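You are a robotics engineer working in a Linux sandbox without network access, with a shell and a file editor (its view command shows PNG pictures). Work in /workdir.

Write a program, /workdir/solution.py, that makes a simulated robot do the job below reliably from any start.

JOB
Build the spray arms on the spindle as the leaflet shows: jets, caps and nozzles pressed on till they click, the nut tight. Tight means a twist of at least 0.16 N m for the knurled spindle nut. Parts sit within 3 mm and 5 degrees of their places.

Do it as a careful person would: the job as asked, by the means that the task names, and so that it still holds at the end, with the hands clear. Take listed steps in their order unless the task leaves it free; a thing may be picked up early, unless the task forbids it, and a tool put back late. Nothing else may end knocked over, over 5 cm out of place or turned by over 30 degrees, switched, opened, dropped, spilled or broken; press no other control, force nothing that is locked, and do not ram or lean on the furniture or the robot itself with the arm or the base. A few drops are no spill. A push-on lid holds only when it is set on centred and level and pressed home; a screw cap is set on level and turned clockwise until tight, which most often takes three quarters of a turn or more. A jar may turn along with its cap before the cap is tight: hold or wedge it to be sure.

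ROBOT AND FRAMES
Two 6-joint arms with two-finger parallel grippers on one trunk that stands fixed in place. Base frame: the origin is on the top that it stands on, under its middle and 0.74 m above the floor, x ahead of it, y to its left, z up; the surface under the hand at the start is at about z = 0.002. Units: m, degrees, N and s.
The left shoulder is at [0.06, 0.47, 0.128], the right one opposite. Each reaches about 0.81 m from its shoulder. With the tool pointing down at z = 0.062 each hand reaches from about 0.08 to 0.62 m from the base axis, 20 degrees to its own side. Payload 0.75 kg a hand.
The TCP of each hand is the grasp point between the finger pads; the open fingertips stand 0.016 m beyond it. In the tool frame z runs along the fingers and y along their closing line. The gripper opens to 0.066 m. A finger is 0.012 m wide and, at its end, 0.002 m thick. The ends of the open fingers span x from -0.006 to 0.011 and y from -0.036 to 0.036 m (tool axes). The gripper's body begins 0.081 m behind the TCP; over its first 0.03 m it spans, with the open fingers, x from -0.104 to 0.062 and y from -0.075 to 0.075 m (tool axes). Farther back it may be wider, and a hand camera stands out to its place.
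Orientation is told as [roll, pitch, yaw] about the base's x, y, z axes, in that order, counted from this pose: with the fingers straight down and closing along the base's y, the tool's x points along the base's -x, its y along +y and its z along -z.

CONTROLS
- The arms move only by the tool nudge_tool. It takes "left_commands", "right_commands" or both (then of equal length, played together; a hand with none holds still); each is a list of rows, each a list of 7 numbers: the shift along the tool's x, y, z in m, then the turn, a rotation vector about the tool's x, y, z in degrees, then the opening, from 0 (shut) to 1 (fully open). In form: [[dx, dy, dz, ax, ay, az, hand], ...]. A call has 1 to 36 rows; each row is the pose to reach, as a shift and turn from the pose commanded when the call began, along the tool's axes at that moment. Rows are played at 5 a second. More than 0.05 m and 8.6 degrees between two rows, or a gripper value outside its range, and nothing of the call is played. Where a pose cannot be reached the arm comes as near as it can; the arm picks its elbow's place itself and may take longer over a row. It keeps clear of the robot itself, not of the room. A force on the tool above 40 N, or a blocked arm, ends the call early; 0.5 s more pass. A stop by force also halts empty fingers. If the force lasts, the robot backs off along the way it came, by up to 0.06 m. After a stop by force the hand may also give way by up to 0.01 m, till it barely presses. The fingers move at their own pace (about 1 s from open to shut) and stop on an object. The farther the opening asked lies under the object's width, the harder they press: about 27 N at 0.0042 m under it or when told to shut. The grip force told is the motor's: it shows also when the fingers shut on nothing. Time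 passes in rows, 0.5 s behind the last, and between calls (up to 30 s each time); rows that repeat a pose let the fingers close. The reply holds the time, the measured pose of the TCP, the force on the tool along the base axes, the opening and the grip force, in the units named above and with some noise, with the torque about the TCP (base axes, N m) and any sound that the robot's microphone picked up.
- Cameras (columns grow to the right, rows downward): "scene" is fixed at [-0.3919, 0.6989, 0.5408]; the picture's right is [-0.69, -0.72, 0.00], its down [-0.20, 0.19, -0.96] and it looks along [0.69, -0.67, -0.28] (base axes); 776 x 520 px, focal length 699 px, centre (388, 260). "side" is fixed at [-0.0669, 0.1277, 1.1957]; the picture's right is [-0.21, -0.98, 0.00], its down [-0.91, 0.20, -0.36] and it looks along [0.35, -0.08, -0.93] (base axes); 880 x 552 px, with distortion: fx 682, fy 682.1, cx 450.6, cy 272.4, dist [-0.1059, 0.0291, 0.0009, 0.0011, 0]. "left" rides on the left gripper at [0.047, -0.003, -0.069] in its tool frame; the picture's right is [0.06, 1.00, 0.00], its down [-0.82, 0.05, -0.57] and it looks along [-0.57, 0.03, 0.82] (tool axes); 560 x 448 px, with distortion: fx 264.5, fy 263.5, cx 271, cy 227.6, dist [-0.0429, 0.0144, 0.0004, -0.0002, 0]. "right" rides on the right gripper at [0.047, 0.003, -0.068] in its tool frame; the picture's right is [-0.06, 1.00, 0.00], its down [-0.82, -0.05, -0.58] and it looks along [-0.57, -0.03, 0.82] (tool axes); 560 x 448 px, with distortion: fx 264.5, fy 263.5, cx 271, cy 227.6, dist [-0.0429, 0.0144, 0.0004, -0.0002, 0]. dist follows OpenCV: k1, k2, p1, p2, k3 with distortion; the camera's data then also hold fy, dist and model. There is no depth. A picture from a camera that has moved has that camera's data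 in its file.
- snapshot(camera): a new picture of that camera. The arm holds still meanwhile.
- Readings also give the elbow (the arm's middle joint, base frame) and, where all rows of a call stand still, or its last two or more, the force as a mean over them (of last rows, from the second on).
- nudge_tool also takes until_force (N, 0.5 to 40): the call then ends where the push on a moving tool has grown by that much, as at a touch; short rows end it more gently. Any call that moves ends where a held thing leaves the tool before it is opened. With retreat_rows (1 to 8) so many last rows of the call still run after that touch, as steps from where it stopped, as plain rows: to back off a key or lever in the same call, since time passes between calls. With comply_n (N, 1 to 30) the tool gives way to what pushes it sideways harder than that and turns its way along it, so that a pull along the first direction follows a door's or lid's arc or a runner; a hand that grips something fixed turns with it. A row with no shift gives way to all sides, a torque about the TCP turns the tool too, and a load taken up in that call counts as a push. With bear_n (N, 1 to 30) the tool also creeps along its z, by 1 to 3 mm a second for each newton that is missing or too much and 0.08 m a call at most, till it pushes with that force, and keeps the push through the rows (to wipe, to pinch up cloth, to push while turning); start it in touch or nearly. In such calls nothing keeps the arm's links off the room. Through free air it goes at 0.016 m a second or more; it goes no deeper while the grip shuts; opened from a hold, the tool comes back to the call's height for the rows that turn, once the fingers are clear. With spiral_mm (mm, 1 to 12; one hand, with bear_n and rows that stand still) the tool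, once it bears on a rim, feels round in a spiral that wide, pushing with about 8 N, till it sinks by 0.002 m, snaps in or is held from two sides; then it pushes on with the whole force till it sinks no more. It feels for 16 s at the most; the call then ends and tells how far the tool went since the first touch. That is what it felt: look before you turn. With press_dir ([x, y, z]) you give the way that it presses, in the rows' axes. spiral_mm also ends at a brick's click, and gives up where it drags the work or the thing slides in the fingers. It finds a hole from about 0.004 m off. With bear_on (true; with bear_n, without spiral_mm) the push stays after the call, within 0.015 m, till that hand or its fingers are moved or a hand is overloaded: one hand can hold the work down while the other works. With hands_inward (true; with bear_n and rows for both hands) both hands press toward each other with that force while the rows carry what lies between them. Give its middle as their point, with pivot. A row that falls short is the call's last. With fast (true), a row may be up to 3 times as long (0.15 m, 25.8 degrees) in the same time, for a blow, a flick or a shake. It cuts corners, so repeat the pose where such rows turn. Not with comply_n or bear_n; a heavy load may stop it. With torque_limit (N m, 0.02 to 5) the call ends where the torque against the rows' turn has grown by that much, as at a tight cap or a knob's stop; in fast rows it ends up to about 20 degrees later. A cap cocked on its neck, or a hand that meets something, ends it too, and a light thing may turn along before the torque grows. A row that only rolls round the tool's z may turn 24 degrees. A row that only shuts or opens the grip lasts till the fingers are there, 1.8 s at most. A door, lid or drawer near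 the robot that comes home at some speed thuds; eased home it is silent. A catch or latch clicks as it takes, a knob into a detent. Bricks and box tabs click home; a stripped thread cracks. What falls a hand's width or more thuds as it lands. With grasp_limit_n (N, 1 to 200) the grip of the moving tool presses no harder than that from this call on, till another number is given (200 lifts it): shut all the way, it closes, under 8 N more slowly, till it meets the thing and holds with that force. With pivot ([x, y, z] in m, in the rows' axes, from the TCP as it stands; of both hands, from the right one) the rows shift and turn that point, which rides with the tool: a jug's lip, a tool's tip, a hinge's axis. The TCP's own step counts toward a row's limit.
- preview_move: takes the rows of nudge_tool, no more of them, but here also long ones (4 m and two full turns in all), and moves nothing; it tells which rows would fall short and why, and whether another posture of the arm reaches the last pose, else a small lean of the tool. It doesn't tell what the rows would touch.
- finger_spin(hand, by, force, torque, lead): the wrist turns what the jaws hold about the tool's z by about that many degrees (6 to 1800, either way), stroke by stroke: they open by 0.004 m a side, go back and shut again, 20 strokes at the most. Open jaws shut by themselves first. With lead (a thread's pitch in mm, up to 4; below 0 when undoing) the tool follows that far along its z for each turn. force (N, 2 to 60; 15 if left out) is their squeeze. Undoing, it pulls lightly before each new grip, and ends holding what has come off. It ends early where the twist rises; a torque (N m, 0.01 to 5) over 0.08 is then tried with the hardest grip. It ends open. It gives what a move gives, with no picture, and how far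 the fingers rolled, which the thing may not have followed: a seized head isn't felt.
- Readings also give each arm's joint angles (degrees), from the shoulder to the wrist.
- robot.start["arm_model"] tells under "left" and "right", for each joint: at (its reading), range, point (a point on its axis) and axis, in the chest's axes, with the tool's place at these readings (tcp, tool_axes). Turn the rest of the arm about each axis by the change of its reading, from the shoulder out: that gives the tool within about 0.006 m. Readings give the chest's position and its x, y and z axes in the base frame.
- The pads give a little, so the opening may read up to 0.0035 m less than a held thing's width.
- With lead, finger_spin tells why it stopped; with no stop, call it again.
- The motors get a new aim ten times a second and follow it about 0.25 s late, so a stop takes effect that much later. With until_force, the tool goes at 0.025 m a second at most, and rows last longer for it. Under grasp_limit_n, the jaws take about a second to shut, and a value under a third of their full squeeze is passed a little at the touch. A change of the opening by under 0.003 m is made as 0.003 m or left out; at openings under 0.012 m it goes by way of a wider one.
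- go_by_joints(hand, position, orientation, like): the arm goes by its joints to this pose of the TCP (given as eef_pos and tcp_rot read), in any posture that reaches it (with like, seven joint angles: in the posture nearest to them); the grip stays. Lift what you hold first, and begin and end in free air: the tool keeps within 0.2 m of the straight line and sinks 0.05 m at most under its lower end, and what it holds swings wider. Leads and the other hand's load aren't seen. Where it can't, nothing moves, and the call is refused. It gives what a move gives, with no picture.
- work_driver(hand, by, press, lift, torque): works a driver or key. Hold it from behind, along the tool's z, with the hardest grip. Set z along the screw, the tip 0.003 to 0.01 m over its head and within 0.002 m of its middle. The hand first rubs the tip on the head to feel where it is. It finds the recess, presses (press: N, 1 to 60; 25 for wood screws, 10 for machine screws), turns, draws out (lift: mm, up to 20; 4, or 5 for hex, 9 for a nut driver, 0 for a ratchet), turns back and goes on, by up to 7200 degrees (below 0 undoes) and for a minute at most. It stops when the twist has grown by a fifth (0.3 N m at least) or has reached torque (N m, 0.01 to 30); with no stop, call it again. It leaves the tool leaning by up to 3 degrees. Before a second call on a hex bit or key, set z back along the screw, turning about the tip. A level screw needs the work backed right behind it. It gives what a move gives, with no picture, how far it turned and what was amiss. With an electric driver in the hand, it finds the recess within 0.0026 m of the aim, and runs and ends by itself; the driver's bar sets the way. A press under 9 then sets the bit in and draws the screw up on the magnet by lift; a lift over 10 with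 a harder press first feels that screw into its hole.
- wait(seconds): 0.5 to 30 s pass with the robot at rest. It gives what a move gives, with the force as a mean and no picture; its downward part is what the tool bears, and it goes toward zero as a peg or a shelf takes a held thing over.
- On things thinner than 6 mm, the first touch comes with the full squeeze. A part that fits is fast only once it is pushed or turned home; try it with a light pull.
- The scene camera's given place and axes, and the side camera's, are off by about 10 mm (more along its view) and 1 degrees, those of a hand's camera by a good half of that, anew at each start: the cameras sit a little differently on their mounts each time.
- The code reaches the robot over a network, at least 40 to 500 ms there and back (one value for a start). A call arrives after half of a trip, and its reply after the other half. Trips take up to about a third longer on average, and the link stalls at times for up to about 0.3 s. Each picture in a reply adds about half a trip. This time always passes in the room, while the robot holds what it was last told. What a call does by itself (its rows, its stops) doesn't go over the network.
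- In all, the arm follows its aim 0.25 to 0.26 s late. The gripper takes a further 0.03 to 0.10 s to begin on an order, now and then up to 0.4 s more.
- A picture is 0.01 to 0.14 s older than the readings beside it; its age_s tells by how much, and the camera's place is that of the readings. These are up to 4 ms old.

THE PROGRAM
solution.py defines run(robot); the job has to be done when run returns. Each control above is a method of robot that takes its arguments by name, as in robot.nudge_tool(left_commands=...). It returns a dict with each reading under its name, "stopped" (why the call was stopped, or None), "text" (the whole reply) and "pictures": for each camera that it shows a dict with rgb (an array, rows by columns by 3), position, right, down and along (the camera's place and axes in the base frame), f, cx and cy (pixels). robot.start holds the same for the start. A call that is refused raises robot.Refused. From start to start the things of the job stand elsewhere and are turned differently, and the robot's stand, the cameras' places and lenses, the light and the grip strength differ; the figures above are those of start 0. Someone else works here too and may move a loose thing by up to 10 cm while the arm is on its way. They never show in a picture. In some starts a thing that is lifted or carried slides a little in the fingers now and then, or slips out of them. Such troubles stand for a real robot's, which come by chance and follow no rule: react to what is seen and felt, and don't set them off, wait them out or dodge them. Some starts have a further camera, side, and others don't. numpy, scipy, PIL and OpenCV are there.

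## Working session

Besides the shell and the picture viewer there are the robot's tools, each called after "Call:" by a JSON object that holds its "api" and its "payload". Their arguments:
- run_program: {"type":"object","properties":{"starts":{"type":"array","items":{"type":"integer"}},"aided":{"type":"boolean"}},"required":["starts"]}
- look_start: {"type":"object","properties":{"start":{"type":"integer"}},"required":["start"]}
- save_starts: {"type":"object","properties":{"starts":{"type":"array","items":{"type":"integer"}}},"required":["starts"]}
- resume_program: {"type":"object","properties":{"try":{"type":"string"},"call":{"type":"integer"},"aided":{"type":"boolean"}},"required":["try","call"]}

Start 0 reads:
clock: 0.0
left_eef_pos: [0.3008, 0.4704, 0.325]
left_tcp_rot: [0.0, 0.6, -0.1]
left_ft_force: [-0.6, 0.4, 0.8]
left_torque: [-0.01, -0.01, -0.04]
left_gripper_width: 0.0661
left_gripper_force: 0.0
left_joint angles: [-0.1, -19.1, 0.0, 90.9, 0.0, 108.9, -0.2]
left_elbow: [0.018, 0.47, 0.4311]
right_eef_pos: [0.335, -0.3818, 0.3224]
right_tcp_rot: [-0.3, 0.7, 0.0]
right_ft_force: [0.7, 0.1, -0.1]
right_torque: [0.0, 0.01, -0.03]
right_gripper_width: 0.0661
right_gripper_force: 0.1
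right_joint angles: [17.8, -10.3, 0.0, 83.2, 0.0, 107.9, 17.7]
right_elbow: [0.065, -0.4689, 0.434]
chest position: [-0.0, -0.0002, 0.128]
chest axes: [[1.0, -0.0002, 0.0], [0.0002, 1.0, 0.0], [0.0, 0.0, 1.0]]
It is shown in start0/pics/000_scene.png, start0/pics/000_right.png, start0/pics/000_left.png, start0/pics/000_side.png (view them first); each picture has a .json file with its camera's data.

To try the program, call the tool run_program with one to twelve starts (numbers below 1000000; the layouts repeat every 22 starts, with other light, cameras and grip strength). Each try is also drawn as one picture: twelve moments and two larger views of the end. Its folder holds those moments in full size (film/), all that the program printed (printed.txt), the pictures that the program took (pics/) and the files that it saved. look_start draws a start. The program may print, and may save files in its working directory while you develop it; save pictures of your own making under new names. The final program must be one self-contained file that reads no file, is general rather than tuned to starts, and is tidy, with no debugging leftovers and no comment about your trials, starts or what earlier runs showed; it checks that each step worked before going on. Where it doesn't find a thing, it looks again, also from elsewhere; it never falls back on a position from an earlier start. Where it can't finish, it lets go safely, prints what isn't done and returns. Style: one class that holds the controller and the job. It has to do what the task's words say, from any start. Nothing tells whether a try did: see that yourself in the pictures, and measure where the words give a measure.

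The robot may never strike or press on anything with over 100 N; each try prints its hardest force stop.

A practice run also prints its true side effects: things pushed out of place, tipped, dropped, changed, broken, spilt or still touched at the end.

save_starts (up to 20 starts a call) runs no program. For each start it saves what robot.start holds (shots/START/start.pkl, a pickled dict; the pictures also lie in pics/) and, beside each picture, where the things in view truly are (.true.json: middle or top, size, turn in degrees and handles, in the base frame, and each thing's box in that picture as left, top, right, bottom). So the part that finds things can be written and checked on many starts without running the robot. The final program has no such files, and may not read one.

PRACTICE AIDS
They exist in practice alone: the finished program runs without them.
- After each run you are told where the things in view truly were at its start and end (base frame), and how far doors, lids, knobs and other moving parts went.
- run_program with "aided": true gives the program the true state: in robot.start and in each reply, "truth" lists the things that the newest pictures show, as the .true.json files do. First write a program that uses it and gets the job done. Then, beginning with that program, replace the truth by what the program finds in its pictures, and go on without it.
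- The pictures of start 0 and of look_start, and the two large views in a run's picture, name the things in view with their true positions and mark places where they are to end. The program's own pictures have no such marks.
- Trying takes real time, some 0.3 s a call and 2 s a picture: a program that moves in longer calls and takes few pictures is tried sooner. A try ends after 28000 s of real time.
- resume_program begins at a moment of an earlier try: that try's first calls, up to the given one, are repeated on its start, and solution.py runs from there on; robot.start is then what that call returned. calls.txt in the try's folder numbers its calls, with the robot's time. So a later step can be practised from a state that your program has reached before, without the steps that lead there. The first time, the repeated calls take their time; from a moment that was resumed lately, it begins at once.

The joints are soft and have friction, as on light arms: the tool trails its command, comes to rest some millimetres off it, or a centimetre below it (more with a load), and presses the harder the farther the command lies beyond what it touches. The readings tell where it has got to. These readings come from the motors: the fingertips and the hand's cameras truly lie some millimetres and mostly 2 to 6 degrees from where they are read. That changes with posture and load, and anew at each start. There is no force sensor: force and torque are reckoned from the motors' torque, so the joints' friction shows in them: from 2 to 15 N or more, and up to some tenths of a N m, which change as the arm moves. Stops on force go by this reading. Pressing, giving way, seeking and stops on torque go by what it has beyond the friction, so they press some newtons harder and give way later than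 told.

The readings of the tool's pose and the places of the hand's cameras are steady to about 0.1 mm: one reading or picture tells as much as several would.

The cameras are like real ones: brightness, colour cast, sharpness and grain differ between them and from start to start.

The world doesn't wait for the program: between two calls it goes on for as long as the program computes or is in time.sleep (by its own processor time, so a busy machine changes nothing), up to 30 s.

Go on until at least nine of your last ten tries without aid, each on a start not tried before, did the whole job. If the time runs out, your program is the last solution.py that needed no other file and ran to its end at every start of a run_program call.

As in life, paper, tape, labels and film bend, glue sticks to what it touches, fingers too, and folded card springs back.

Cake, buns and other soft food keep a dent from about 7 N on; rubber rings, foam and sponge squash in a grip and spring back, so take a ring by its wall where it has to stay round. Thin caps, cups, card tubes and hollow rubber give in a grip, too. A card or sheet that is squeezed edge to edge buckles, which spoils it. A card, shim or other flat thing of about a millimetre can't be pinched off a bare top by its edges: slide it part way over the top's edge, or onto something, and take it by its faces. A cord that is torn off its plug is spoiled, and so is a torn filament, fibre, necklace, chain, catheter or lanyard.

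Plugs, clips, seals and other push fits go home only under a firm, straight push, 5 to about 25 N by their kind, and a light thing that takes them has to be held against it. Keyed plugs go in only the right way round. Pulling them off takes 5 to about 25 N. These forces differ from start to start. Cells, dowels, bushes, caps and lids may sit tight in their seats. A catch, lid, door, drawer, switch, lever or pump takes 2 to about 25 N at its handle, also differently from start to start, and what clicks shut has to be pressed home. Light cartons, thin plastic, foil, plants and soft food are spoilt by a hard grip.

```bash
cd /workdir; ls -laR . | head -50; cat start0/pics/*.json; nproc; free -g; python3 -c "import cv2, scipy, numpy; print(cv2.__version__, scipy.__version__, numpy.__version__)"; pip list 2>/dev/null
```

```text
.:
total 16
drwxr-xr-x  4 agent agent 4096 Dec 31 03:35 .
drwxr-xr-x 22 root  root  4096 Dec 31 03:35 ..
drwxr-xr-x  2 agent agent 4096 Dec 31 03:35 pics
drwxr-xr-x  3 agent agent 4096 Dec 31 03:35 start0

./pics:
total 8
drwxr-xr-x 2 agent agent 4096 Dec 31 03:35 .
drwxr-xr-x 4 agent agent 4096 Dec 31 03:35 ..

./start0:
total 12
drwxr-xr-x 3 agent agent 4096 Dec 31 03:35 .
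drwxr-xr-x 4 agent agent 4096 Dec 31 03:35 ..
drwxr-xr-x 2 agent agent 4096 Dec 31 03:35 pics

./start0/pics:
total 2060
drwxr-xr-x 2 agent agent   4096 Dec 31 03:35 .
drwxr-xr-x 3 agent agent   4096 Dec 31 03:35 ..
-rw-r--r-- 1 agent agent    276 Jan  1  1970 000_left.json
-rw-r--r-- 1 agent agent 305006 Jan  1  1970 000_left.png
-rw-r--r-- 1 agent agent    277 Jan  1  1970 000_right.json
-rw-r--r-- 1 agent agent 389117 Jan  1  1970 000_right.png
-rw-r--r-- 1 agent agent    198 Jan  1  1970 000_scene.json
-rw-r--r-- 1 agent agent 699641 Jan  1  1970 000_scene.png
-rw-r--r-- 1 agent agent    277 Jan  1  1970 000_side.json
-rw-r--r-- 1 agent agent 686207 Jan  1  1970 000_side.png
{"position": [0.2541, 0.4678, 0.3945], "right": [-0.0581, 0.9983, -0.0021], "down": [0.823, 0.0491, 0.5659], "along": [0.565, 0.0311, -0.8245], "f": 264.5, "cx": 271.0, "cy": 227.6, "fy": 263.5, "dist": [-0.0429, 0.0144, 0.0004, -0.0002, 0], "model": "radial", "age_s": 0.108}{"position": [0.2881, -0.379, 0.3903], "right": [0.06, 0.9981, -0.0082], "down": [0.8235, -0.0449, 0.5656], "along": [0.5642, -0.0406, -0.8247], "f": 264.5, "cx": 271.0, "cy": 227.6, "fy": 263.5, "dist": [-0.0429, 0.0144, 0.0004, -0.0002, 0], "model": "radial", "age_s": 0.118}{"position": [-0.3919, 0.6989, 0.5408], "right": [-0.6934, -0.7206, 0.0], "down": [-0.2018, 0.1942, -0.96], "along": [0.6917, -0.6656, -0.2801], "f": 698.8, "cx": 388.0, "cy": 260.0, "age_s": 0.124}{"position": [-0.0669, 0.1277, 1.1957], "right": [-0.215, -0.9766, 0.0], "down": [-0.9108, 0.2005, -0.3608], "along": [0.3524, -0.0776, -0.9326], "f": 682.0, "cx": 450.6, "cy": 272.4, "fy": 682.1, "dist": [-0.1059, 0.0291, 0.0009, 0.0011, 0], "model": "radial", "age_s": 0.129}2
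               total        used        free      shared  buff/cache   available
Mem:               3           0           3           0           0           3
Swap:              0           0           0
4.12.0 1.16.1 2.3.5
```

View /workdir/start0/pics/000_scene.png

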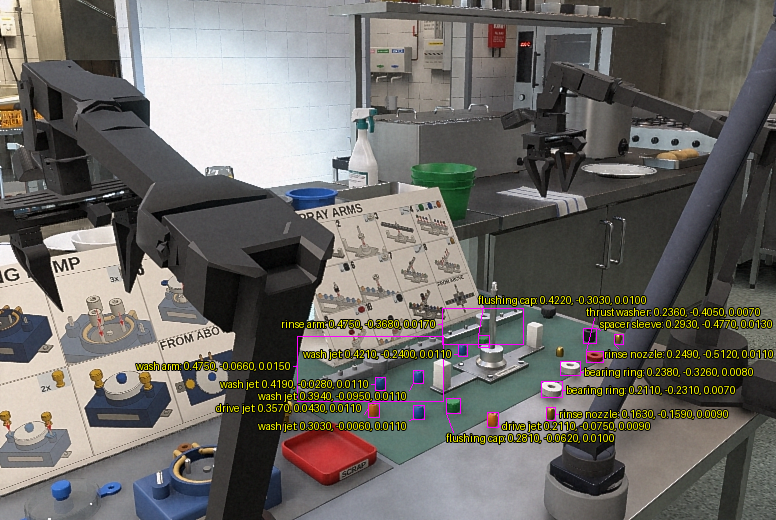

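View /workdir/start0/pics/000_right.png

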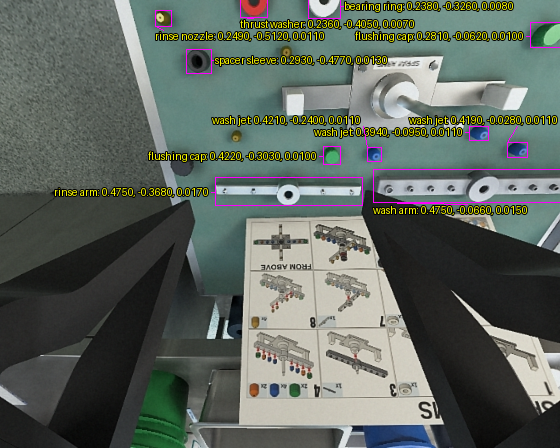

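View /workdir/start0/pics/000_left.png

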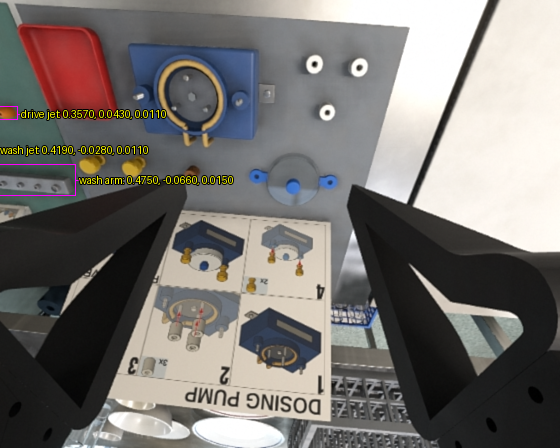

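View /workdir/start0/pics/000_side.png

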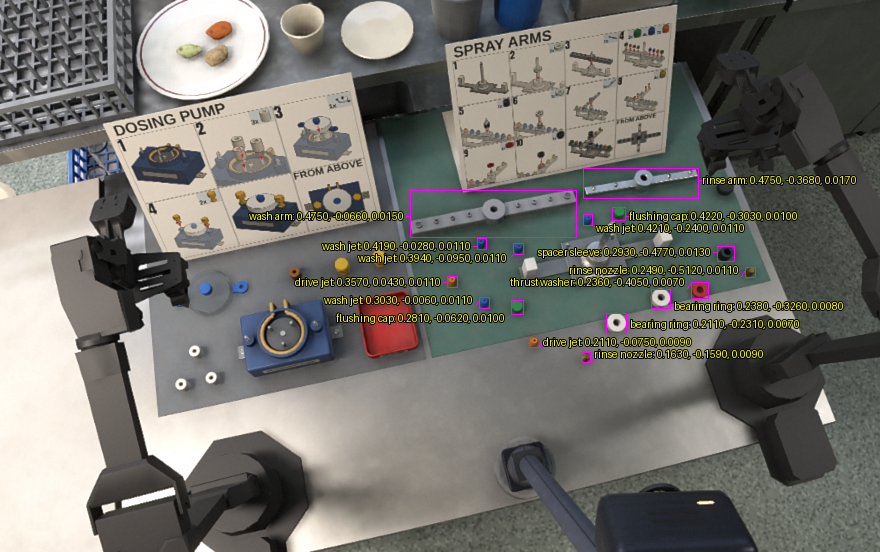

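Call:
{"api": "save_starts", "payload": {"starts": [0,1,2,3,4,5,6,7,8,9,10,11,12,13,14,15,16,17,18,19]}}

```text
shots/0: start.pkl, pics/000_scene.true.json, pics/000_right.true.json, pics/000_left.true.json, pics/000_side.true.json
shots/1: start.pkl, pics/000_scene.true.json, pics/000_right.true.json, pics/000_left.true.json, pics/000_side.true.json
shots/2: start.pkl, pics/000_scene.true.json, pics/000_right.true.json, pics/000_left.true.json, pics/000_side.true.json
shots/3: start.pkl, pics/000_scene.true.json, pics/000_right.true.json, pics/000_left.true.json, pics/000_side.true.json
shots/4: start.pkl, pics/000_scene.true.json, pics/000_right.true.json, pics/000_left.true.json, pics/000_side.true.json
shots/5: start.pkl, pics/000_scene.true.json, pics/000_right.true.json, pics/000_left.true.json, pics/000_side.true.json
shots/6: start.pkl, pics/000_scene.true.json, pics/000_right.true.json, pics/000_left.true.json, pics/000_side.true.json
shots/7: start.pkl, pics/000_scene.true.json, pics/000_right.true.json, pics/000_left.true.json, pics/000_side.true.json
shots/8: start.pkl, pics/000_scene.true.json, pics/000_right.true.json, pics/000_left.true.json, pics/000_side.true.json
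shots/9: start.pkl, pics/000_scene.true.json, pics/000_right.true.json, pics/000_left.true.json, pics/000_side.true.json
shots/10: start.pkl, pics/000_scene.true.json, pics/000_right.true.json, pics/000_left.true.json, pics/000_side.true.json
shots/11: start.pkl, pics/000_scene.true.json, pics/000_right.true.json, pics/000_left.true.json, pics/000_side.true.json
shots/12: start.pkl, pics/000_scene.true.json, pics/000_right.true.json, pics/000_left.true.json, pics/000_side.true.json
shots/13: start.pkl, pics/000_scene.true.json, pics/000_right.true.json, pics/000_left.true.json, pics/000_side.true.json
shots/14: start.pkl, pics/000_scene.true.json, pics/000_right.true.json, pics/000_left.true.json, pics/000_side.true.json
shots/15: start.pkl, pics/000_scene.true.json, pics/000_right.true.json, pics/000_left.true.json, pics/000_side.true.json
shots/16: start.pkl, pics/000_scene.true.json, pics/000_right.true.json, pics/000_left.true.json, pics/000_side.true.json
shots/17: start.pkl, pics/000_scene.true.json, pics/000_right.true.json, pics/000_left.true.json, pics/000_side.true.json
shots/18: start.pkl, pics/000_scene.true.json, pics/000_right.true.json, pics/000_left.true.json, pics/000_side.true.json
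shots/19: start.pkl, pics/000_scene.true.json, pics/000_right.true.json, pics/000_left.true.json, pics/000_side.true.json
```

```bash
cd /workdir; ls -R shots | head -40; ls pics | head; cat shots/0/*.true.json | head -150
```

```text
shots:
0
1
10
11
12
13
14
15
16
17
18
19
2
3
4
5
6
7
8
9

shots/0:
pics
start.pkl

shots/0/pics:
000_left.json
000_left.png
000_left.true.json
000_right.json
000_right.png
000_right.true.json
000_scene.json
000_scene.png
000_scene.true.json
000_side.json
000_side.png
000_side.true.json
cat: 'shots/0/*.true.json': No such file or directory
```

Call:
{"api": "save_starts", "payload": {"starts": [20,21,22,23,24,25,26,27,28,29,30,31,32,33,34,35,36,37,38,39]}}

```text
shots/20: start.pkl, pics/000_scene.true.json, pics/000_right.true.json, pics/000_left.true.json, pics/000_side.true.json
shots/21: start.pkl, pics/000_scene.true.json, pics/000_right.true.json, pics/000_left.true.json, pics/000_side.true.json
shots/22: start.pkl, pics/000_scene.true.json, pics/000_right.true.json, pics/000_left.true.json, pics/000_side.true.json
shots/23: start.pkl, pics/000_scene.true.json, pics/000_right.true.json, pics/000_left.true.json, pics/000_side.true.json
shots/24: start.pkl, pics/000_scene.true.json, pics/000_right.true.json, pics/000_left.true.json, pics/000_side.true.json
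shots/25: start.pkl, pics/000_scene.true.json, pics/000_right.true.json, pics/000_left.true.json, pics/000_side.true.json
shots/26: start.pkl, pics/000_scene.true.json, pics/000_right.true.json, pics/000_left.true.json, pics/000_side.true.json
shots/27: start.pkl, pics/000_scene.true.json, pics/000_right.true.json, pics/000_left.true.json, pics/000_side.true.json
shots/28: start.pkl, pics/000_scene.true.json, pics/000_right.true.json, pics/000_left.true.json, pics/000_side.true.json
shots/29: start.pkl, pics/000_scene.true.json, pics/000_right.true.json, pics/000_left.true.json, pics/000_side.true.json
shots/30: start.pkl, pics/000_scene.true.json, pics/000_right.true.json, pics/000_left.true.json, pics/000_side.true.json
shots/31: start.pkl, pics/000_scene.true.json, pics/000_right.true.json, pics/000_left.true.json, pics/000_side.true.json
shots/32: start.pkl, pics/000_scene.true.json, pics/000_right.true.json, pics/000_left.true.json, pics/000_side.true.json
shots/33: start.pkl, pics/000_scene.true.json, pics/000_right.true.json, pics/000_left.true.json, pics/000_side.true.json
shots/34: start.pkl, pics/000_scene.true.json, pics/000_right.true.json, pics/000_left.true.json, pics/000_side.true.json
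shots/35: start.pkl, pics/000_scene.true.json, pics/000_right.true.json, pics/000_left.true.json, pics/000_side.true.json
shots/36: start.pkl, pics/000_scene.true.json, pics/000_right.true.json, pics/000_left.true.json, pics/000_side.true.json
shots/37: start.pkl, pics/000_scene.true.json, pics/000_right.true.json, pics/000_left.true.json, pics/000_side.true.json
shots/38: start.pkl, pics/000_scene.true.json, pics/000_right.true.json, pics/000_left.true.json, pics/000_side.true.json
shots/39: start.pkl, pics/000_scene.true.json, pics/000_right.true.json, pics/000_left.true.json, pics/000_side.true.json
```

```bash
cd /workdir; cat shots/0/pics/000_side.true.json; echo; python3 -c "
import pickle
d=pickle.load(open('shots/0/start.pkl','rb'))
for k,v in d.items():
    if k=='pictures':
        for c,p in v.items(): print(c,{a:(b if a!='rgb' else b.shape) for a,b in p.items()})
    else: print(k,repr(v))
"
```

```text
{"time_s": 0.0, "things": [{"name": "bearing ring", "centre": [0.211, -0.231, 0.007], "size": [0.034, 0.032, 0.012], "yaw": -126.0, "tilt": 4, "foot_top_z": [0.0, 0.015], "box": [606, 313, 626, 333]}, {"name": "wash arm", "centre": [0.475, -0.066, 0.015], "size": [0.324, 0.042, 0.026], "yaw": -91.0, "tilt": 0, "foot_top_z": [0.002, 0.028], "box": [410, 190, 576, 237]}, {"name": "spacer sleeve", "centre": [0.293, -0.477, 0.013], "size": [0.024, 0.023, 0.022], "yaw": -52.0, "tilt": 0, "foot_top_z": [0.002, 0.024], "box": [717, 246, 734, 261]}, {"name": "bearing ring", "centre": [0.238, -0.326, 0.008], "size": [0.034, 0.032, 0.012], "yaw": 7.0, "tilt": 0, "foot_top_z": [0.002, 0.014], "box": [651, 289, 670, 308]}, {"name": "rinse arm", "centre": [0.475, -0.368, 0.017], "size": [0.232, 0.034, 0.03], "yaw": -92.0, "tilt": 0, "foot_top_z": [0.002, 0.032], "box": [583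, 168, 698, 198]}, {"name": "thrust washer", "centre": [0.236, -0.405, 0.007], "size": [0.03, 0.029, 0.009], "yaw": 174.0, "tilt": 0, "foot_top_z": [0.002, 0.011], "box": [691, 282, 708, 298]}, {"name": "drive jet", "centre": [0.211, -0.075, 0.009], "size": [0.017, 0.017, 0.018], "yaw": 97.0, "tilt": 0, "foot_top_z": [0.0, 0.018], "box": [529, 337, 539, 347]}, {"name": "wash jet", "centre": [0.394, -0.095, 0.011], "size": [0.017, 0.017, 0.018], "yaw": 148.0, "tilt": 0, "foot_top_z": [0.002, 0.02], "box": [513, 243, 523, 254]}, {"name": "wash jet", "centre": [0.303, -0.006, 0.011], "size": [0.017, 0.017, 0.018], "yaw": -33.0, "tilt": 0, "foot_top_z": [0.002, 0.02], "box": [479, 297, 489, 308]}, {"name": "wash jet", "centre": [0.419, -0.028, 0.011], "size": [0.017, 0.017, 0.018], "yaw": 136.0, "tilt": 0, "foot_top_z": [0.002, 0.02], "box": [477, 238, 486, 249]}, {"name": "wash jet", "centre": [0.421, -0.24, 0.011], "size": [0.017, 0.017, 0.018], "yaw": 100.0, "tilt": 0, "foot_top_z": [0.002, 0.02], "box": [583, 214, 592, 225]}, {"name": "drive jet", "centre": [0.357, 0.043, 0.011], "size": [0.017, 0.017, 0.018], "yaw": 156.0, "tilt": 0, "foot_top_z": [0.002, 0.02], "box": [447, 276, 457, 287]}, {"name": "flushing cap", "centre": [0.422, -0.303, 0.01], "size": [0.022, 0.022, 0.016], "yaw": -104.0, "tilt": 0, "foot_top_z": [0.002, 0.019], "box": [612, 207, 625, 220]}, {"name": "flushing cap", "centre": [0.281, -0.062, 0.01], "size": [0.022, 0.022, 0.016], "yaw": -111.0, "tilt": 0, "foot_top_z": [0.002, 0.019], "box": [511, 300, 523, 314]}, {"name": "rinse nozzle", "centre": [0.249, -0.512, 0.011], "size": [0.014, 0.014, 0.017], "yaw": -17.0, "tilt": 0, "foot_top_z": [0.002, 0.019], "box": [745, 267, 755, 277]}, {"name": "rinse nozzle", "centre": [0.163, -0.159, 0.009], "size":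 [0.014, 0.014, 0.017], "yaw": 106.0, "tilt": 0, "foot_top_z": [0.0, 0.017], "box": [581, 352, 590, 362]}]}
stopped None
text 'clock: 0.0\nleft_eef_pos: [0.3008, 0.4704, 0.325]\nleft_tcp_rot: [0.0, 0.6, -0.1]\nleft_ft_force: [-0.6, 0.4, 0.8]\nleft_torque: [-0.01, -0.01, -0.04]\nleft_gripper_width: 0.0661\nleft_gripper_force: 0.0\nleft_joint angles: [-0.1, -19.1, 0.0, 90.9, 0.0, 108.9, -0.2]\nleft_elbow: [0.018, 0.47, 0.4311]\nright_eef_pos: [0.335, -0.3818, 0.3224]\nright_tcp_rot: [-0.3, 0.7, 0.0]\nright_ft_force: [0.7, 0.1, -0.1]\nright_torque: [0.0, 0.01, -0.03]\nright_gripper_width: 0.0661\nright_gripper_force: 0.1\nright_joint angles: [17.8, -10.3, 0.0, 83.2, 0.0, 107.9, 17.7]\nright_elbow: [0.065, -0.4689, 0.434]\nchest position: [-0.0, -0.0002, 0.128]\nchest axes: [[1.0, -0.0002, 0.0], [0.0002, 1.0, 0.0], [0.0, 0.0, 1.0]]'
clock 0.0
left_eef_pos [0.3008, 0.4704, 0.325]
left_tcp_rot [0.0, 0.6, -0.1]
left_ft_force [-0.6, 0.4, 0.8]
left_torque [-0.01, -0.01, -0.04]
left_gripper_width 0.0661
left_gripper_force 0.0
left_joint angles [-0.1, -19.1, 0.0, 90.9, 0.0, 108.9, -0.2]
left_elbow [0.018, 0.47, 0.4311]
right_eef_pos [0.335, -0.3818, 0.3224]
right_tcp_rot [-0.3, 0.7, 0.0]
right_ft_force [0.7, 0.1, -0.1]
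right_torque [0.0, 0.01, -0.03]
right_gripper_width 0.0661
right_gripper_force 0.1
right_joint angles [17.8, -10.3, 0.0, 83.2, 0.0, 107.9, 17.7]
right_elbow [0.065, -0.4689, 0.434]
chest position [-0.0, -0.0002, 0.128]
chest axes [[1.0, -0.0002, 0.0], [0.0002, 1.0, 0.0], [0.0, 0.0, 1.0]]
scene {'position': array([-0.3919,  0.6989,  0.5408]), 'right': array([-0.6934, -0.7206,  0.    ]), 'down': array([-0.2018,  0.1942, -0.96  ]), 'along': array([ 0.6917, -0.6656, -0.2801]), 'f': 698.8, 'cx': 388.0, 'cy': 260.0, 'age_s': 0.124, 'rgb': (520, 776, 3)}
right {'position': array([ 0.2881, -0.379 ,  0.3903]), 'right': array([ 0.06  ,  0.9981, -0.0082]), 'down': array([ 0.8235, -0.0449,  0.5656]), 'along': array([ 0.5642, -0.0406, -0.8247]), 'f': 264.5, 'cx': 271.0, 'cy': 227.6, 'fy': 263.5, 'dist': array([-0.0429,  0.0144,  0.0004, -0.0002,  0.    ]), 'model': 'radial', 'age_s': 0.118, 'rgb': (448, 560, 3)}
left {'position': array([0.2541, 0.4678, 0.3945]), 'right': array([-0.0581,  0.9983, -0.0021]), 'down': array([0.823 , 0.0491, 0.5659]), 'along': array([ 0.565 ,  0.0311, -0.8245]), 'f': 264.5, 'cx': 271.0, 'cy': 227.6, 'fy': 263.5, 'dist': array([-0.0429,  0.0144,  0.0004, -0.0002,  0.    ]), 'model': 'radial', 'age_s': 0.108, 'rgb': (448, 560, 3)}
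side {'position': array([-0.0669,  0.1277,  1.1957]), 'right': array([-0.215 , -0.9766,  0.    ]), 'down': array([-0.9108,  0.2005, -0.3608]), 'along': array([ 0.3524, -0.0776, -0.9326]), 'f': 682.0, 'cx': 450.6, 'cy': 272.4, 'fy': 682.1, 'dist': array([-0.1059,  0.0291,  0.0009,  0.0011,  0.    ]), 'model': 'radial', 'age_s': 0.129, 'rgb': (552, 880, 3)}
arm_model {'left': {'at': [-0.13, -19.1, 0.0, 90.89, 0.01, 108.88, -0.21], 'range': [[-175.0, 175.0], [-104.0, 70.0], [0.0, 0.0], [2.0, 178.0], [-175.0, 175.0], [-105.0, 126.0], [-175.0, 175.0]], 'point': [[0.06, 0.47, -0.048], [0.06, 0.47, 0.0], [0.06, 0.47, 0.0], [0.0181, 0.4699, 0.303], [0.2081, 0.4703, 0.3655], [0.3031, 0.4705, 0.3967], [0.3019, 0.4705, 0.292]], 'axis': [[0.0, 0.0, -1.0], [-0.0023, 1.0, 0.0], [0.0, 0.0, 0.0], [-0.0023, 1.0, 0.0], [-0.9499, -0.0021, -0.3124], [-0.0022, 1.0, -0.0002], [0.0118, 0.0002, 0.9999]], 'slides': [False, False, False, False, False, False, False], 'tcp': [0.3008, 0.4705, 0.197], 'tool_axes': [[-0.9999, 0.0007, 0.011], [0.0007, 1.0, -0.0002], [-0.011, -0.0002, -0.9999]]}, 'right': {'at': [17.78, -10.31, 0.0, 83.2, -0.03, 107.89, 17.67], 'range': [[-175.0, 175.0], [-104.0, 70.0], [0.0, 0.0], [2.0, 178.0], [-175.0, 175.0], [-105.0, 126.0], [-175.0, 175.0]], 'point': [[0.06, -0.47, -0.048], [0.06, -0.47, 0.0], [0.06, -0.47, 0.0], [0.0647, -0.4685, 0.3058], [0.2467, -0.4101, 0.3647], [0.3377, -0.3809, 0.3941], [0.3364, -0.3814, 0.2894]], 'axis': [[0.0, 0.0, 1.0], [-0.3054, 0.9522, 0.0], [0.0, 0.0, 0.0], [-0.3054, 0.9522, 0.0], [0.9101, 0.2919, 0.2941], [-0.3053, 0.9523, -0.0006], [-0.0129, -0.0047, -0.9999]], 'slides': [False, False, False, False, False, False, False], 'tcp': [0.3352, -0.3819, 0.1944], 'tool_axes': [[-0.9999, -0.001, 0.0121], [-0.001, 1.0, -0.0047], [-0.0121, -0.0047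, -0.9999]]}}
```

```bash
cd /workdir; mkdir -p tmp; cat > tools.py <<'E'
import numpy as np, cv2, pickle, json, glob
from PIL import Image
def load(s): return pickle.load(open(f'/workdir/shots/{s}/start.pkl','rb'))
def truth(s):
    out=[]
    for f in sorted(glob.glob(f'/workdir/shots/{s}/pics/*.true.json')):
        for t in json.load(open(f))['things']:
            if not any(o['name']==t['name'] and o.get('centre')==t.get('centre') for o in out): out.append(t)
    return out
def crop(src,box,scale,dst):
    im=Image.open(src).convert('RGB').crop(box)
    im=im.resize((int(im.width*scale),int(im.height*scale)),Image.LANCZOS); im.save(dst)
def sheet(files,cols,dst,scale=1.0,labels=None):
    ims=[cv2.imread(f) if isinstance(f,str) else f for f in files]
    ims=[cv2.resize(i,None,fx=scale,fy=scale,interpolation=cv2.INTER_AREA if scale<1 else cv2.INTER_CUBIC) for i in ims]
    h=max(i.shape[0] for i in ims); w=max(i.shape[1] for i in ims)
    rows=(len(ims)+cols-1)//cols
    S=np.zeros((rows*h,cols*w,3),np.uint8)
    for k,i in enumerate(ims):
        r,c=divmod(k,cols); S[r*h:r*h+i.shape[0],c*w:c*w+i.shape[1]]=i
        if labels: cv2.putText(S,str(labels[k]),(c*w+4,r*h+16),cv2.FONT_HERSHEY_SIMPLEX,0.55,(0,255,255),2)
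    cv2.imwrite(dst,S)
E
python3 -c "
from tools import *
crop('shots/0/pics/000_right.png',(230,200,430,430),5,'tmp/a.png')
crop('shots/0/pics/000_side.png',(400,0,800,380),3,'tmp/b.png')
crop('shots/0/pics/000_scene.png',(270,170,670,480),3,'tmp/c.png')
import os
for s in range(40):
    d=load(s); t=truth(s)
    from collections import Counter
    print(s,list(d['pictures']),d['left_eef_pos'],d['right_eef_pos'],dict(Counter(x['name'] for x in t)))
"
```

```text
0 ['scene', 'right', 'left', 'side'] [0.3008, 0.4704, 0.325] [0.335, -0.3818, 0.3224] {'bearing ring': 2, 'wash arm': 1, 'spacer sleeve': 1, 'rinse arm': 1, 'thrust washer': 1, 'drive jet': 2, 'wash jet': 4, 'flushing cap': 2, 'rinse nozzle': 2}
1 ['scene', 'right', 'left', 'side'] [0.3002, 0.4696, 0.3246] [0.3492, -0.418, 0.323] {'bearing ring': 2, 'wash arm': 1, 'spacer sleeve': 1, 'rinse arm': 1, 'thrust washer': 1, 'drive jet': 2, 'wash jet': 4, 'flushing cap': 2, 'rinse nozzle': 2}
2 ['scene', 'right', 'left', 'side'] [0.3008, 0.47, 0.3427] [0.3051, -0.3567, 0.3469] {'bearing ring': 2, 'wash arm': 1, 'spacer sleeve': 1, 'rinse arm': 1, 'thrust washer': 1, 'drive jet': 2, 'wash jet': 4, 'flushing cap': 2, 'rinse nozzle': 2}
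3 ['scene', 'right', 'left', 'side'] [0.3007, 0.4701, 0.3248] [0.2402, -0.3427, 0.3731] {'bearing ring': 2, 'wash arm': 1, 'spacer sleeve': 1, 'rinse arm': 1, 'thrust washer': 1, 'drive jet': 2, 'wash jet': 4, 'flushing cap': 2, 'rinse nozzle': 2}
4 ['scene', 'right', 'left', 'side'] [0.3006, 0.4698, 0.3248] [0.2749, -0.3793, 0.3228] {'bearing ring': 2, 'wash arm': 1, 'spacer sleeve': 1, 'rinse arm': 1, 'thrust washer': 1, 'drive jet': 2, 'wash jet': 4, 'flushing cap': 2, 'rinse nozzle': 2}
5 ['scene', 'right', 'left', 'side'] [0.3007, 0.4698, 0.3246] [0.3063, -0.425, 0.3228] {'bearing ring': 2, 'wash arm': 1, 'spacer sleeve': 1, 'rinse arm': 1, 'thrust washer': 1, 'drive jet': 2, 'wash jet': 4, 'flushing cap': 2, 'rinse nozzle': 2}
6 ['scene', 'right', 'left', 'side'] [0.3009, 0.4698, 0.3402] [0.2984, -0.3835, 0.3455] {'bearing ring': 2, 'wash arm': 1, 'spacer sleeve': 1, 'rinse arm': 1, 'thrust washer': 1, 'drive jet': 2, 'wash jet': 4, 'flushing cap': 2, 'rinse nozzle': 2}
7 ['scene', 'right', 'left', 'side'] [0.3006, 0.4703, 0.3253] [0.311, -0.4358, 0.3226] {'bearing ring': 2, 'wash arm': 1, 'spacer sleeve': 1, 'rinse arm': 1, 'thrust washer': 1, 'drive jet': 2, 'wash jet': 4, 'flushing cap': 2, 'rinse nozzle': 2}
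8 ['scene', 'right', 'left', 'side'] [0.3003, 0.4697, 0.3248] [0.3629, -0.4504, 0.3221] {'bearing ring': 2, 'wash arm': 1, 'spacer sleeve': 1, 'rinse arm': 1, 'thrust washer': 1, 'drive jet': 2, 'wash jet': 4, 'flushing cap': 2, 'rinse nozzle': 2}
9 ['scene', 'right', 'left', 'side'] [0.3009, 0.4701, 0.3248] [0.3343, -0.4968, 0.3224] {'bearing ring': 2, 'wash arm': 1, 'spacer sleeve': 1, 'rinse arm': 1, 'thrust washer': 1, 'drive jet': 2, 'wash jet': 4, 'flushing cap': 2, 'rinse nozzle': 2}
10 ['scene', 'right', 'left', 'side'] [0.3005, 0.4697, 0.3252] [0.3123, -0.3318, 0.3226] {'bearing ring': 2, 'wash arm': 1, 'spacer sleeve': 1, 'rinse arm': 1, 'thrust washer': 1, 'drive jet': 2, 'wash jet': 4, 'flushing cap': 2, 'rinse nozzle': 2}
11 ['scene', 'right', 'left', 'side'] [0.3009, 0.4698, 0.3538] [0.2608, -0.3973, 0.3585] {'bearing ring': 2, 'wash arm': 1, 'spacer sleeve': 1, 'rinse arm': 1, 'thrust washer': 1, 'drive jet': 2, 'wash jet': 4, 'flushing cap': 2, 'rinse nozzle': 2}
12 ['scene', 'right', 'left', 'side'] [0.3005, 0.4702, 0.3246] [0.3066, -0.3209, 0.3226] {'bearing ring': 2, 'wash arm': 1, 'spacer sleeve': 1, 'rinse arm': 1, 'thrust washer': 1, 'drive jet': 2, 'wash jet': 4, 'flushing cap': 2, 'rinse nozzle': 2}
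13 ['scene', 'right', 'left', 'side'] [0.3012, 0.4698, 0.3394] [0.3008, -0.2902, 0.3439] {'bearing ring': 2, 'wash arm': 1, 'spacer sleeve': 1, 'rinse arm': 1, 'thrust washer': 1, 'drive jet': 2, 'wash jet': 4, 'flushing cap': 2, 'rinse nozzle': 2}
14 ['scene', 'right', 'left', 'side'] [0.3008, 0.47, 0.325] [0.2854, -0.3063, 0.3224] {'bearing ring': 2, 'wash arm': 1, 'spacer sleeve': 1, 'rinse arm': 1, 'thrust washer': 1, 'drive jet': 2, 'wash jet': 4, 'flushing cap': 2, 'rinse nozzle': 2}
15 ['scene', 'right', 'left', 'side'] [0.3008, 0.4699, 0.3252] [0.3407, -0.3799, 0.3222] {'bearing ring': 2, 'wash arm': 1, 'spacer sleeve': 1, 'rinse arm': 1, 'thrust washer': 1, 'drive jet': 2, 'wash jet': 4, 'flushing cap': 2, 'rinse nozzle': 2}
16 ['scene', 'right', 'left', 'side'] [0.3008, 0.4699, 0.3247] [0.3061, -0.3495, 0.3227] {'bearing ring': 2, 'wash arm': 1, 'spacer sleeve': 1, 'rinse arm': 1, 'thrust washer': 1, 'drive jet': 2, 'wash jet': 4, 'flushing cap': 2, 'rinse nozzle': 2}
17 ['scene', 'right', 'left', 'side'] [0.3009, 0.4703, 0.3243] [0.2821, -0.3864, 0.3231] {'bearing ring': 2, 'wash arm': 1, 'spacer sleeve': 1, 'rinse arm': 1, 'thrust washer': 1, 'drive jet': 2, 'wash jet': 4, 'flushing cap': 2, 'rinse nozzle': 2}
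18 ['scene', 'right', 'left', 'side'] [0.3009, 0.4701, 0.3442] [0.2574, -0.3302, 0.3495] {'bearing ring': 2, 'wash arm': 1, 'spacer sleeve': 1, 'rinse arm': 1, 'thrust washer': 1, 'drive jet': 2, 'wash jet': 4, 'flushing cap': 2, 'rinse nozzle': 2}
19 ['scene', 'right', 'left', 'side'] [0.3013, 0.4699, 0.3597] [0.2868, -0.3046, 0.3647] {'bearing ring': 2, 'wash arm': 1, 'spacer sleeve': 1, 'rinse arm': 1, 'thrust washer': 1, 'drive jet': 2, 'wash jet': 4, 'flushing cap': 2, 'rinse nozzle': 2}
20 ['scene', 'right', 'left', 'side'] [0.3005, 0.4699, 0.3248] [0.3635, -0.4754, 0.322] {'bearing ring': 2, 'wash arm': 1, 'spacer sleeve': 1, 'rinse arm': 1, 'thrust washer': 1, 'drive jet': 2, 'wash jet': 4, 'flushing cap': 2, 'rinse nozzle': 2}
21 ['scene', 'right', 'left', 'side'] [0.3008, 0.4701, 0.3247] [0.3184, -0.3509, 0.3229] {'bearing ring': 2, 'wash arm': 1, 'spacer sleeve': 1, 'rinse arm': 1, 'thrust washer': 1, 'drive jet': 2, 'wash jet': 4, 'flushing cap': 2, 'rinse nozzle': 2}
22 ['scene', 'right', 'left', 'side'] [0.3011, 0.4704, 0.3252] [0.2837, -0.3074, 0.3223] {'bearing ring': 2, 'wash arm': 1, 'spacer sleeve': 1, 'rinse arm': 1, 'thrust washer': 1, 'drive jet': 2, 'wash jet': 4, 'flushing cap': 2, 'rinse nozzle': 2}
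23 ['scene', 'right', 'left', 'side'] [0.3004, 0.4696, 0.3248] [0.3332, -0.3552, 0.3227] {'bearing ring': 2, 'wash arm': 1, 'spacer sleeve': 1, 'rinse arm': 1, 'thrust washer': 1, 'drive jet': 2, 'wash jet': 4, 'flushing cap': 2, 'rinse nozzle': 2}
24 ['scene', 'right', 'left', 'side'] [0.3009, 0.4701, 0.3566] [0.274, -0.3163, 0.3612] {'bearing ring': 2, 'wash arm': 1, 'spacer sleeve': 1, 'rinse arm': 1, 'thrust washer': 1, 'drive jet': 2, 'wash jet': 4, 'flushing cap': 2, 'rinse nozzle': 2}
25 ['scene', 'right', 'left', 'side'] [0.3007, 0.4706, 0.3244] [0.3258, -0.3639, 0.3226] {'bearing ring': 2, 'wash arm': 1, 'spacer sleeve': 1, 'rinse arm': 1, 'thrust washer': 1, 'drive jet': 2, 'wash jet': 4, 'flushing cap': 2, 'rinse nozzle': 2}
26 ['scene', 'right', 'left', 'side'] [0.3008, 0.4696, 0.3249] [0.2883, -0.3957, 0.3226] {'bearing ring': 2, 'wash arm': 1, 'spacer sleeve': 1, 'rinse arm': 1, 'thrust washer': 1, 'drive jet': 2, 'wash jet': 4, 'flushing cap': 2, 'rinse nozzle': 2}
27 ['scene', 'right', 'left', 'side'] [0.3006, 0.4699, 0.3247] [0.2785, -0.3123, 0.3229] {'bearing ring': 2, 'wash arm': 1, 'spacer sleeve': 1, 'rinse arm': 1, 'thrust washer': 1, 'drive jet': 2, 'wash jet': 4, 'flushing cap': 2, 'rinse nozzle': 2}
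28 ['scene', 'right', 'left', 'side'] [0.3011, 0.4697, 0.3605] [0.2713, -0.3968, 0.3656] {'bearing ring': 2, 'wash arm': 1, 'spacer sleeve': 1, 'rinse arm': 1, 'thrust washer': 1, 'drive jet': 2, 'wash jet': 4, 'flushing cap': 2, 'rinse nozzle': 2}
29 ['scene', 'right', 'left', 'side'] [0.3008, 0.4702, 0.325] [0.2642, -0.3982, 0.3231] {'bearing ring': 2, 'wash arm': 1, 'spacer sleeve': 1, 'rinse arm': 1, 'thrust washer': 1, 'drive jet': 2, 'wash jet': 4, 'flushing cap': 2, 'rinse nozzle': 2}
30 ['scene', 'right', 'left', 'side'] [0.3011, 0.4697, 0.3537] [0.268, -0.3219, 0.3577] {'bearing ring': 2, 'wash arm': 1, 'spacer sleeve': 1, 'rinse arm': 1, 'thrust washer': 1, 'drive jet': 2, 'wash jet': 4, 'flushing cap': 2, 'rinse nozzle': 2}
31 ['scene', 'right', 'left', 'side'] [0.3009, 0.47, 0.3246] [0.3673, -0.463, 0.3221] {'bearing ring': 2, 'wash arm': 1, 'spacer sleeve': 1, 'rinse arm': 1, 'thrust washer': 1, 'drive jet': 2, 'wash jet': 4, 'flushing cap': 2, 'rinse nozzle': 2}
32 ['scene', 'right', 'left', 'side'] [0.3013, 0.4696, 0.358] [0.2869, -0.3044, 0.3639] {'bearing ring': 2, 'wash arm': 1, 'spacer sleeve': 1, 'rinse arm': 1, 'thrust washer': 1, 'drive jet': 2, 'wash jet': 4, 'flushing cap': 2, 'rinse nozzle': 2}
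33 ['scene', 'right', 'left', 'side'] [0.3006, 0.4695, 0.3249] [0.3058, -0.3406, 0.3224] {'bearing ring': 2, 'wash arm': 1, 'spacer sleeve': 1, 'rinse arm': 1, 'thrust washer': 1, 'drive jet': 2, 'wash jet': 4, 'flushing cap': 2, 'rinse nozzle': 2}
34 ['scene', 'right', 'left', 'side'] [0.3009, 0.4701, 0.3248] [0.3333, -0.3459, 0.3224] {'bearing ring': 2, 'wash arm': 1, 'spacer sleeve': 1, 'rinse arm': 1, 'thrust washer': 1, 'drive jet': 2, 'wash jet': 4, 'flushing cap': 2, 'rinse nozzle': 2}
35 ['scene', 'right', 'left', 'side'] [0.301, 0.4699, 0.3441] [0.3059, -0.2848, 0.3485] {'bearing ring': 2, 'wash arm': 1, 'spacer sleeve': 1, 'rinse arm': 1, 'thrust washer': 1, 'drive jet': 2, 'wash jet': 4, 'flushing cap': 2, 'rinse nozzle': 2}
36 ['scene', 'right', 'left', 'side'] [0.3008, 0.4701, 0.3251] [0.3016, -0.2904, 0.3225] {'bearing ring': 2, 'wash arm': 1, 'spacer sleeve': 1, 'rinse arm': 1, 'thrust washer': 1, 'drive jet': 2, 'wash jet': 4, 'flushing cap': 2, 'rinse nozzle': 2}
37 ['scene', 'right', 'left', 'side'] [0.3008, 0.4697, 0.3254] [0.2999, -0.2921, 0.322] {'bearing ring': 2, 'wash arm': 1, 'spacer sleeve': 1, 'rinse arm': 1, 'thrust washer': 1, 'drive jet': 2, 'wash jet': 4, 'flushing cap': 2, 'rinse nozzle': 2}
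38 ['scene', 'right', 'left', 'side'] [0.3006, 0.4699, 0.3246] [0.2999, -0.373, 0.3227] {'bearing ring': 2, 'wash arm': 1, 'spacer sleeve': 1, 'rinse arm': 1, 'thrust washer': 1, 'drive jet': 2, 'wash jet': 4, 'flushing cap': 2, 'rinse nozzle': 2}
39 ['scene', 'right', 'left', 'side'] [0.3011, 0.4704, 0.3244] [0.3659, -0.4648, 0.3221] {'bearing ring': 2, 'wash arm': 1, 'spacer sleeve': 1, 'rinse arm': 1, 'thrust washer': 1, 'drive jet': 2, 'wash jet': 4, 'flushing cap': 2, 'rinse nozzle': 2}
```

View /workdir/tmp/a.png

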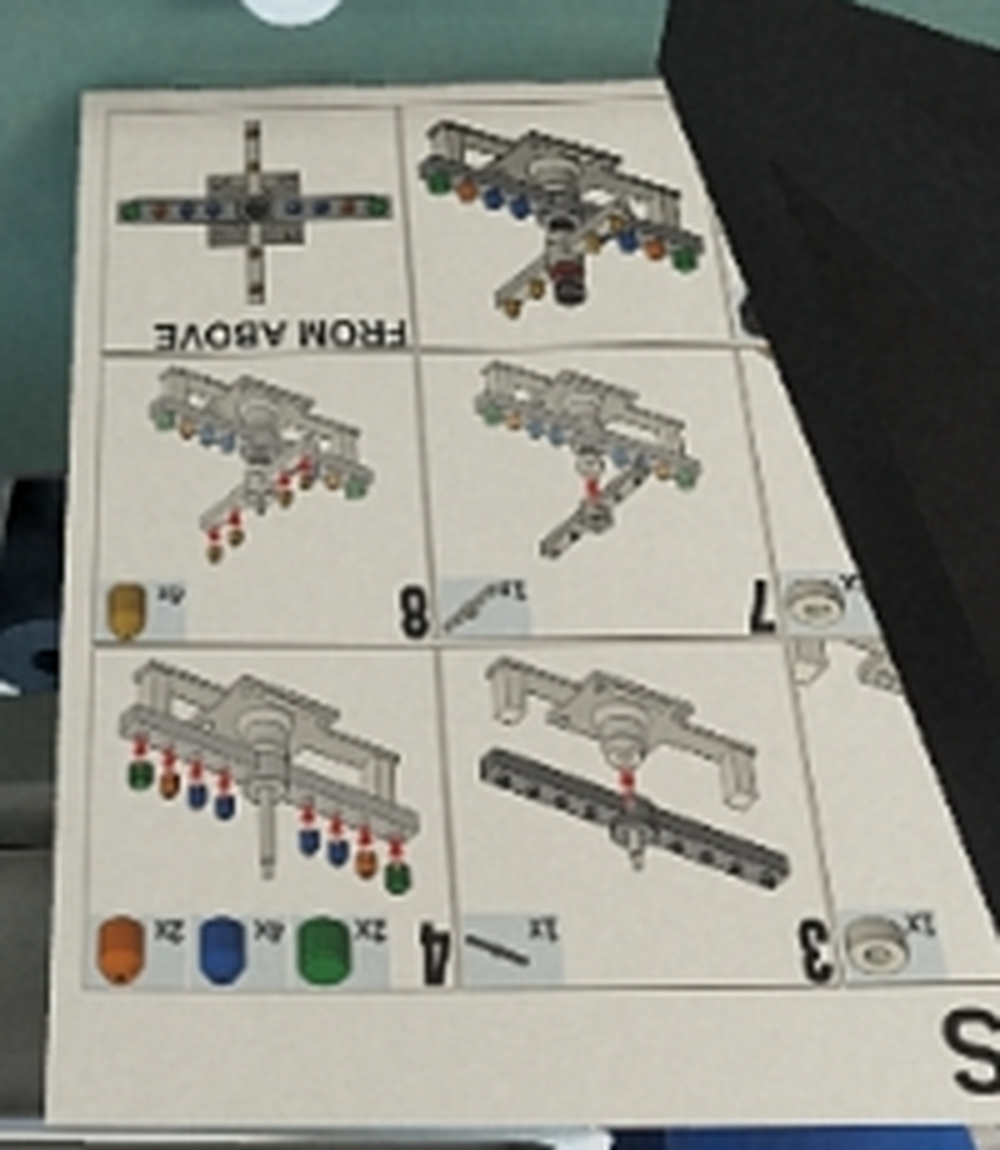

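View /workdir/tmp/b.png

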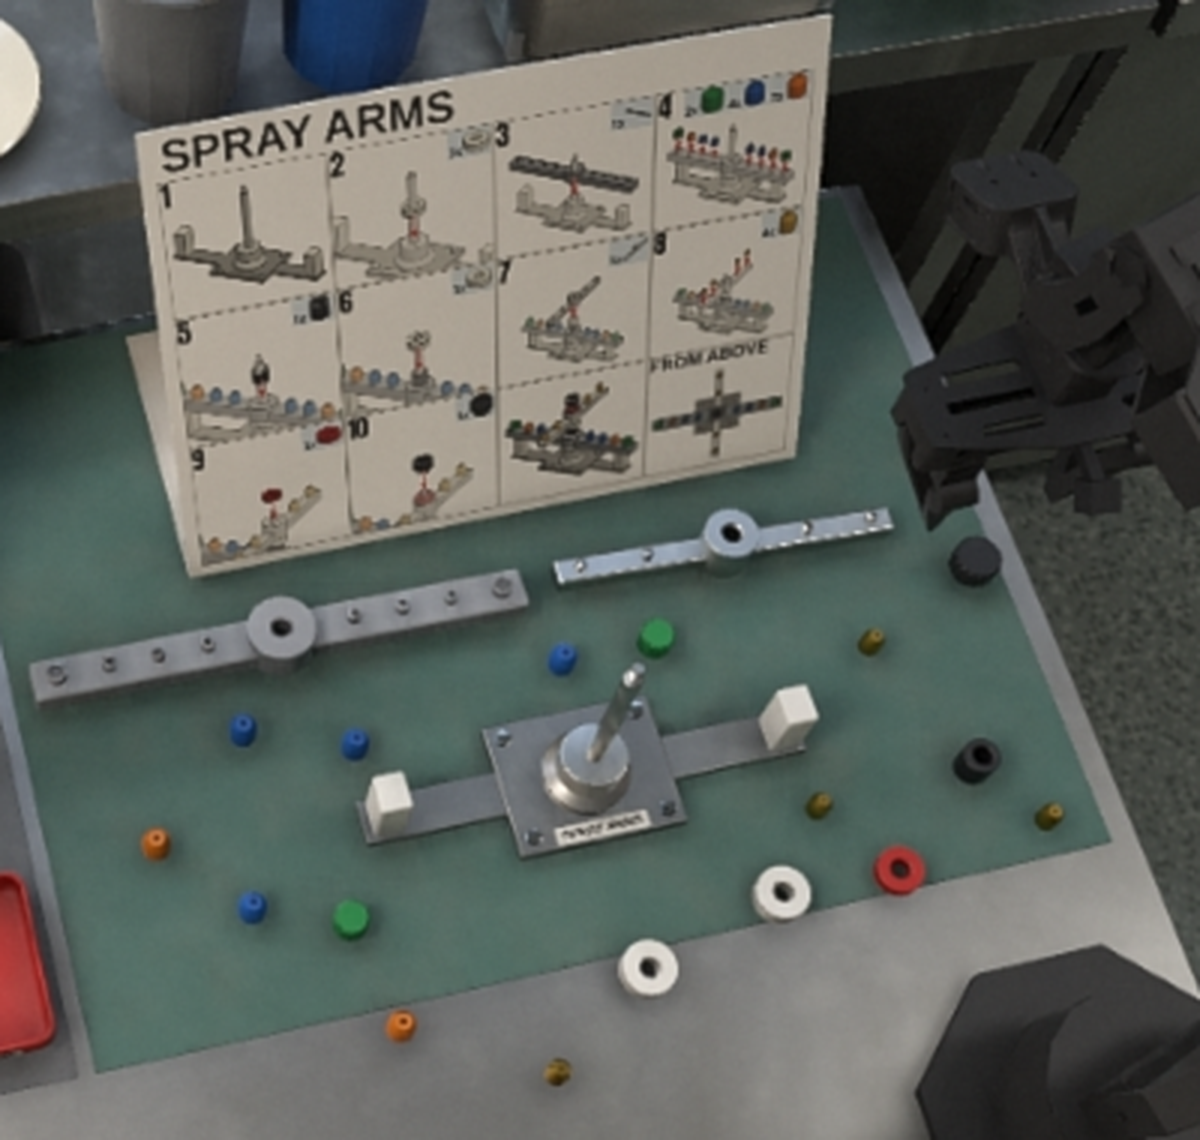

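View /workdir/tmp/c.png

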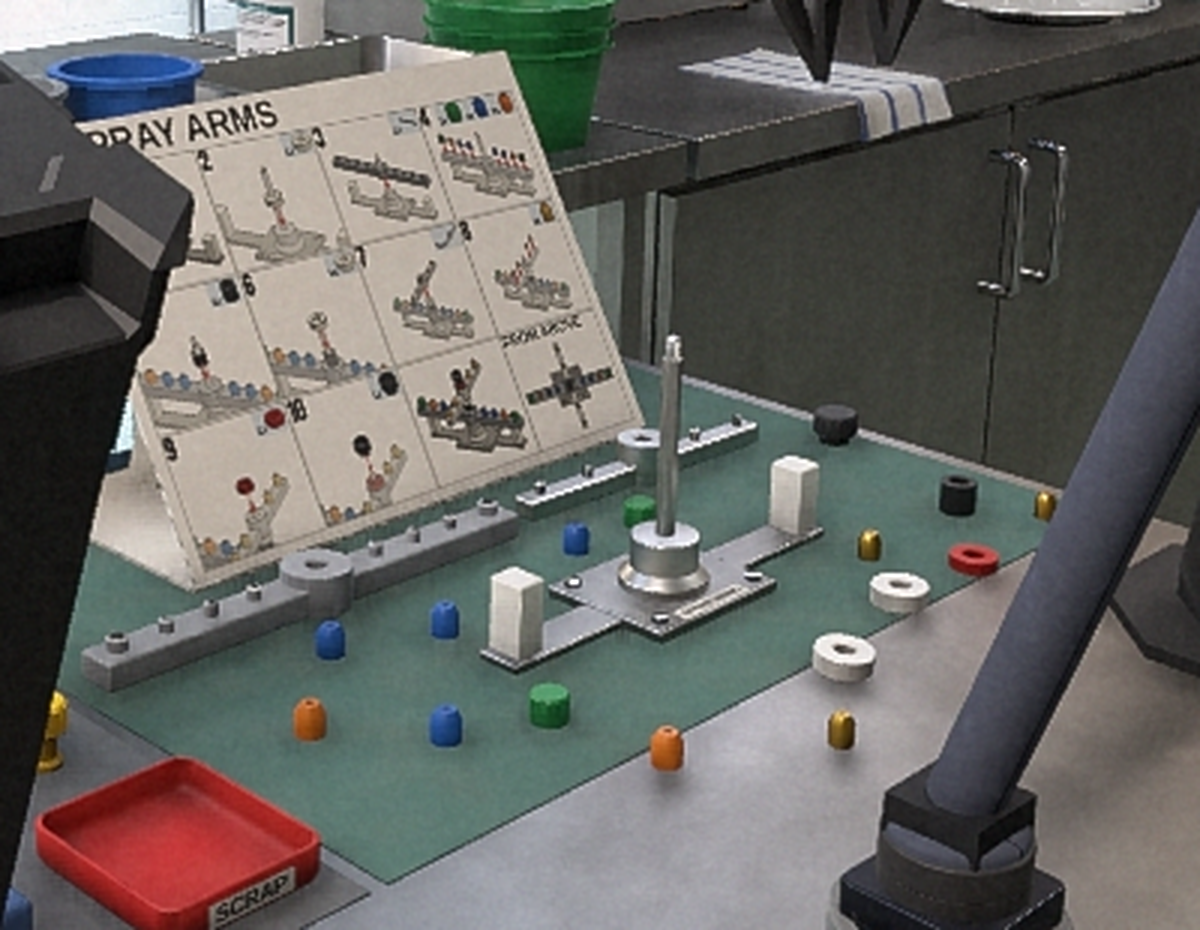

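```bash
cd /workdir; python3 -c "
from tools import *
for g in range(2):
    ss=list(range(g*12,g*12+12))
    sheet([f'shots/{s}/pics/000_side.png' for s in ss],3,f'tmp/side{g}.png',0.75,ss)
ss=list(range(12))
sheet([f'shots/{s}/pics/000_right.png' for s in ss],4,f'tmp/right0.png',0.9,ss)
sheet([f'shots/{s}/pics/000_scene.png' for s in ss],3,f'tmp/scene0.png',0.8,ss)
"
```

```text
(no output)
```

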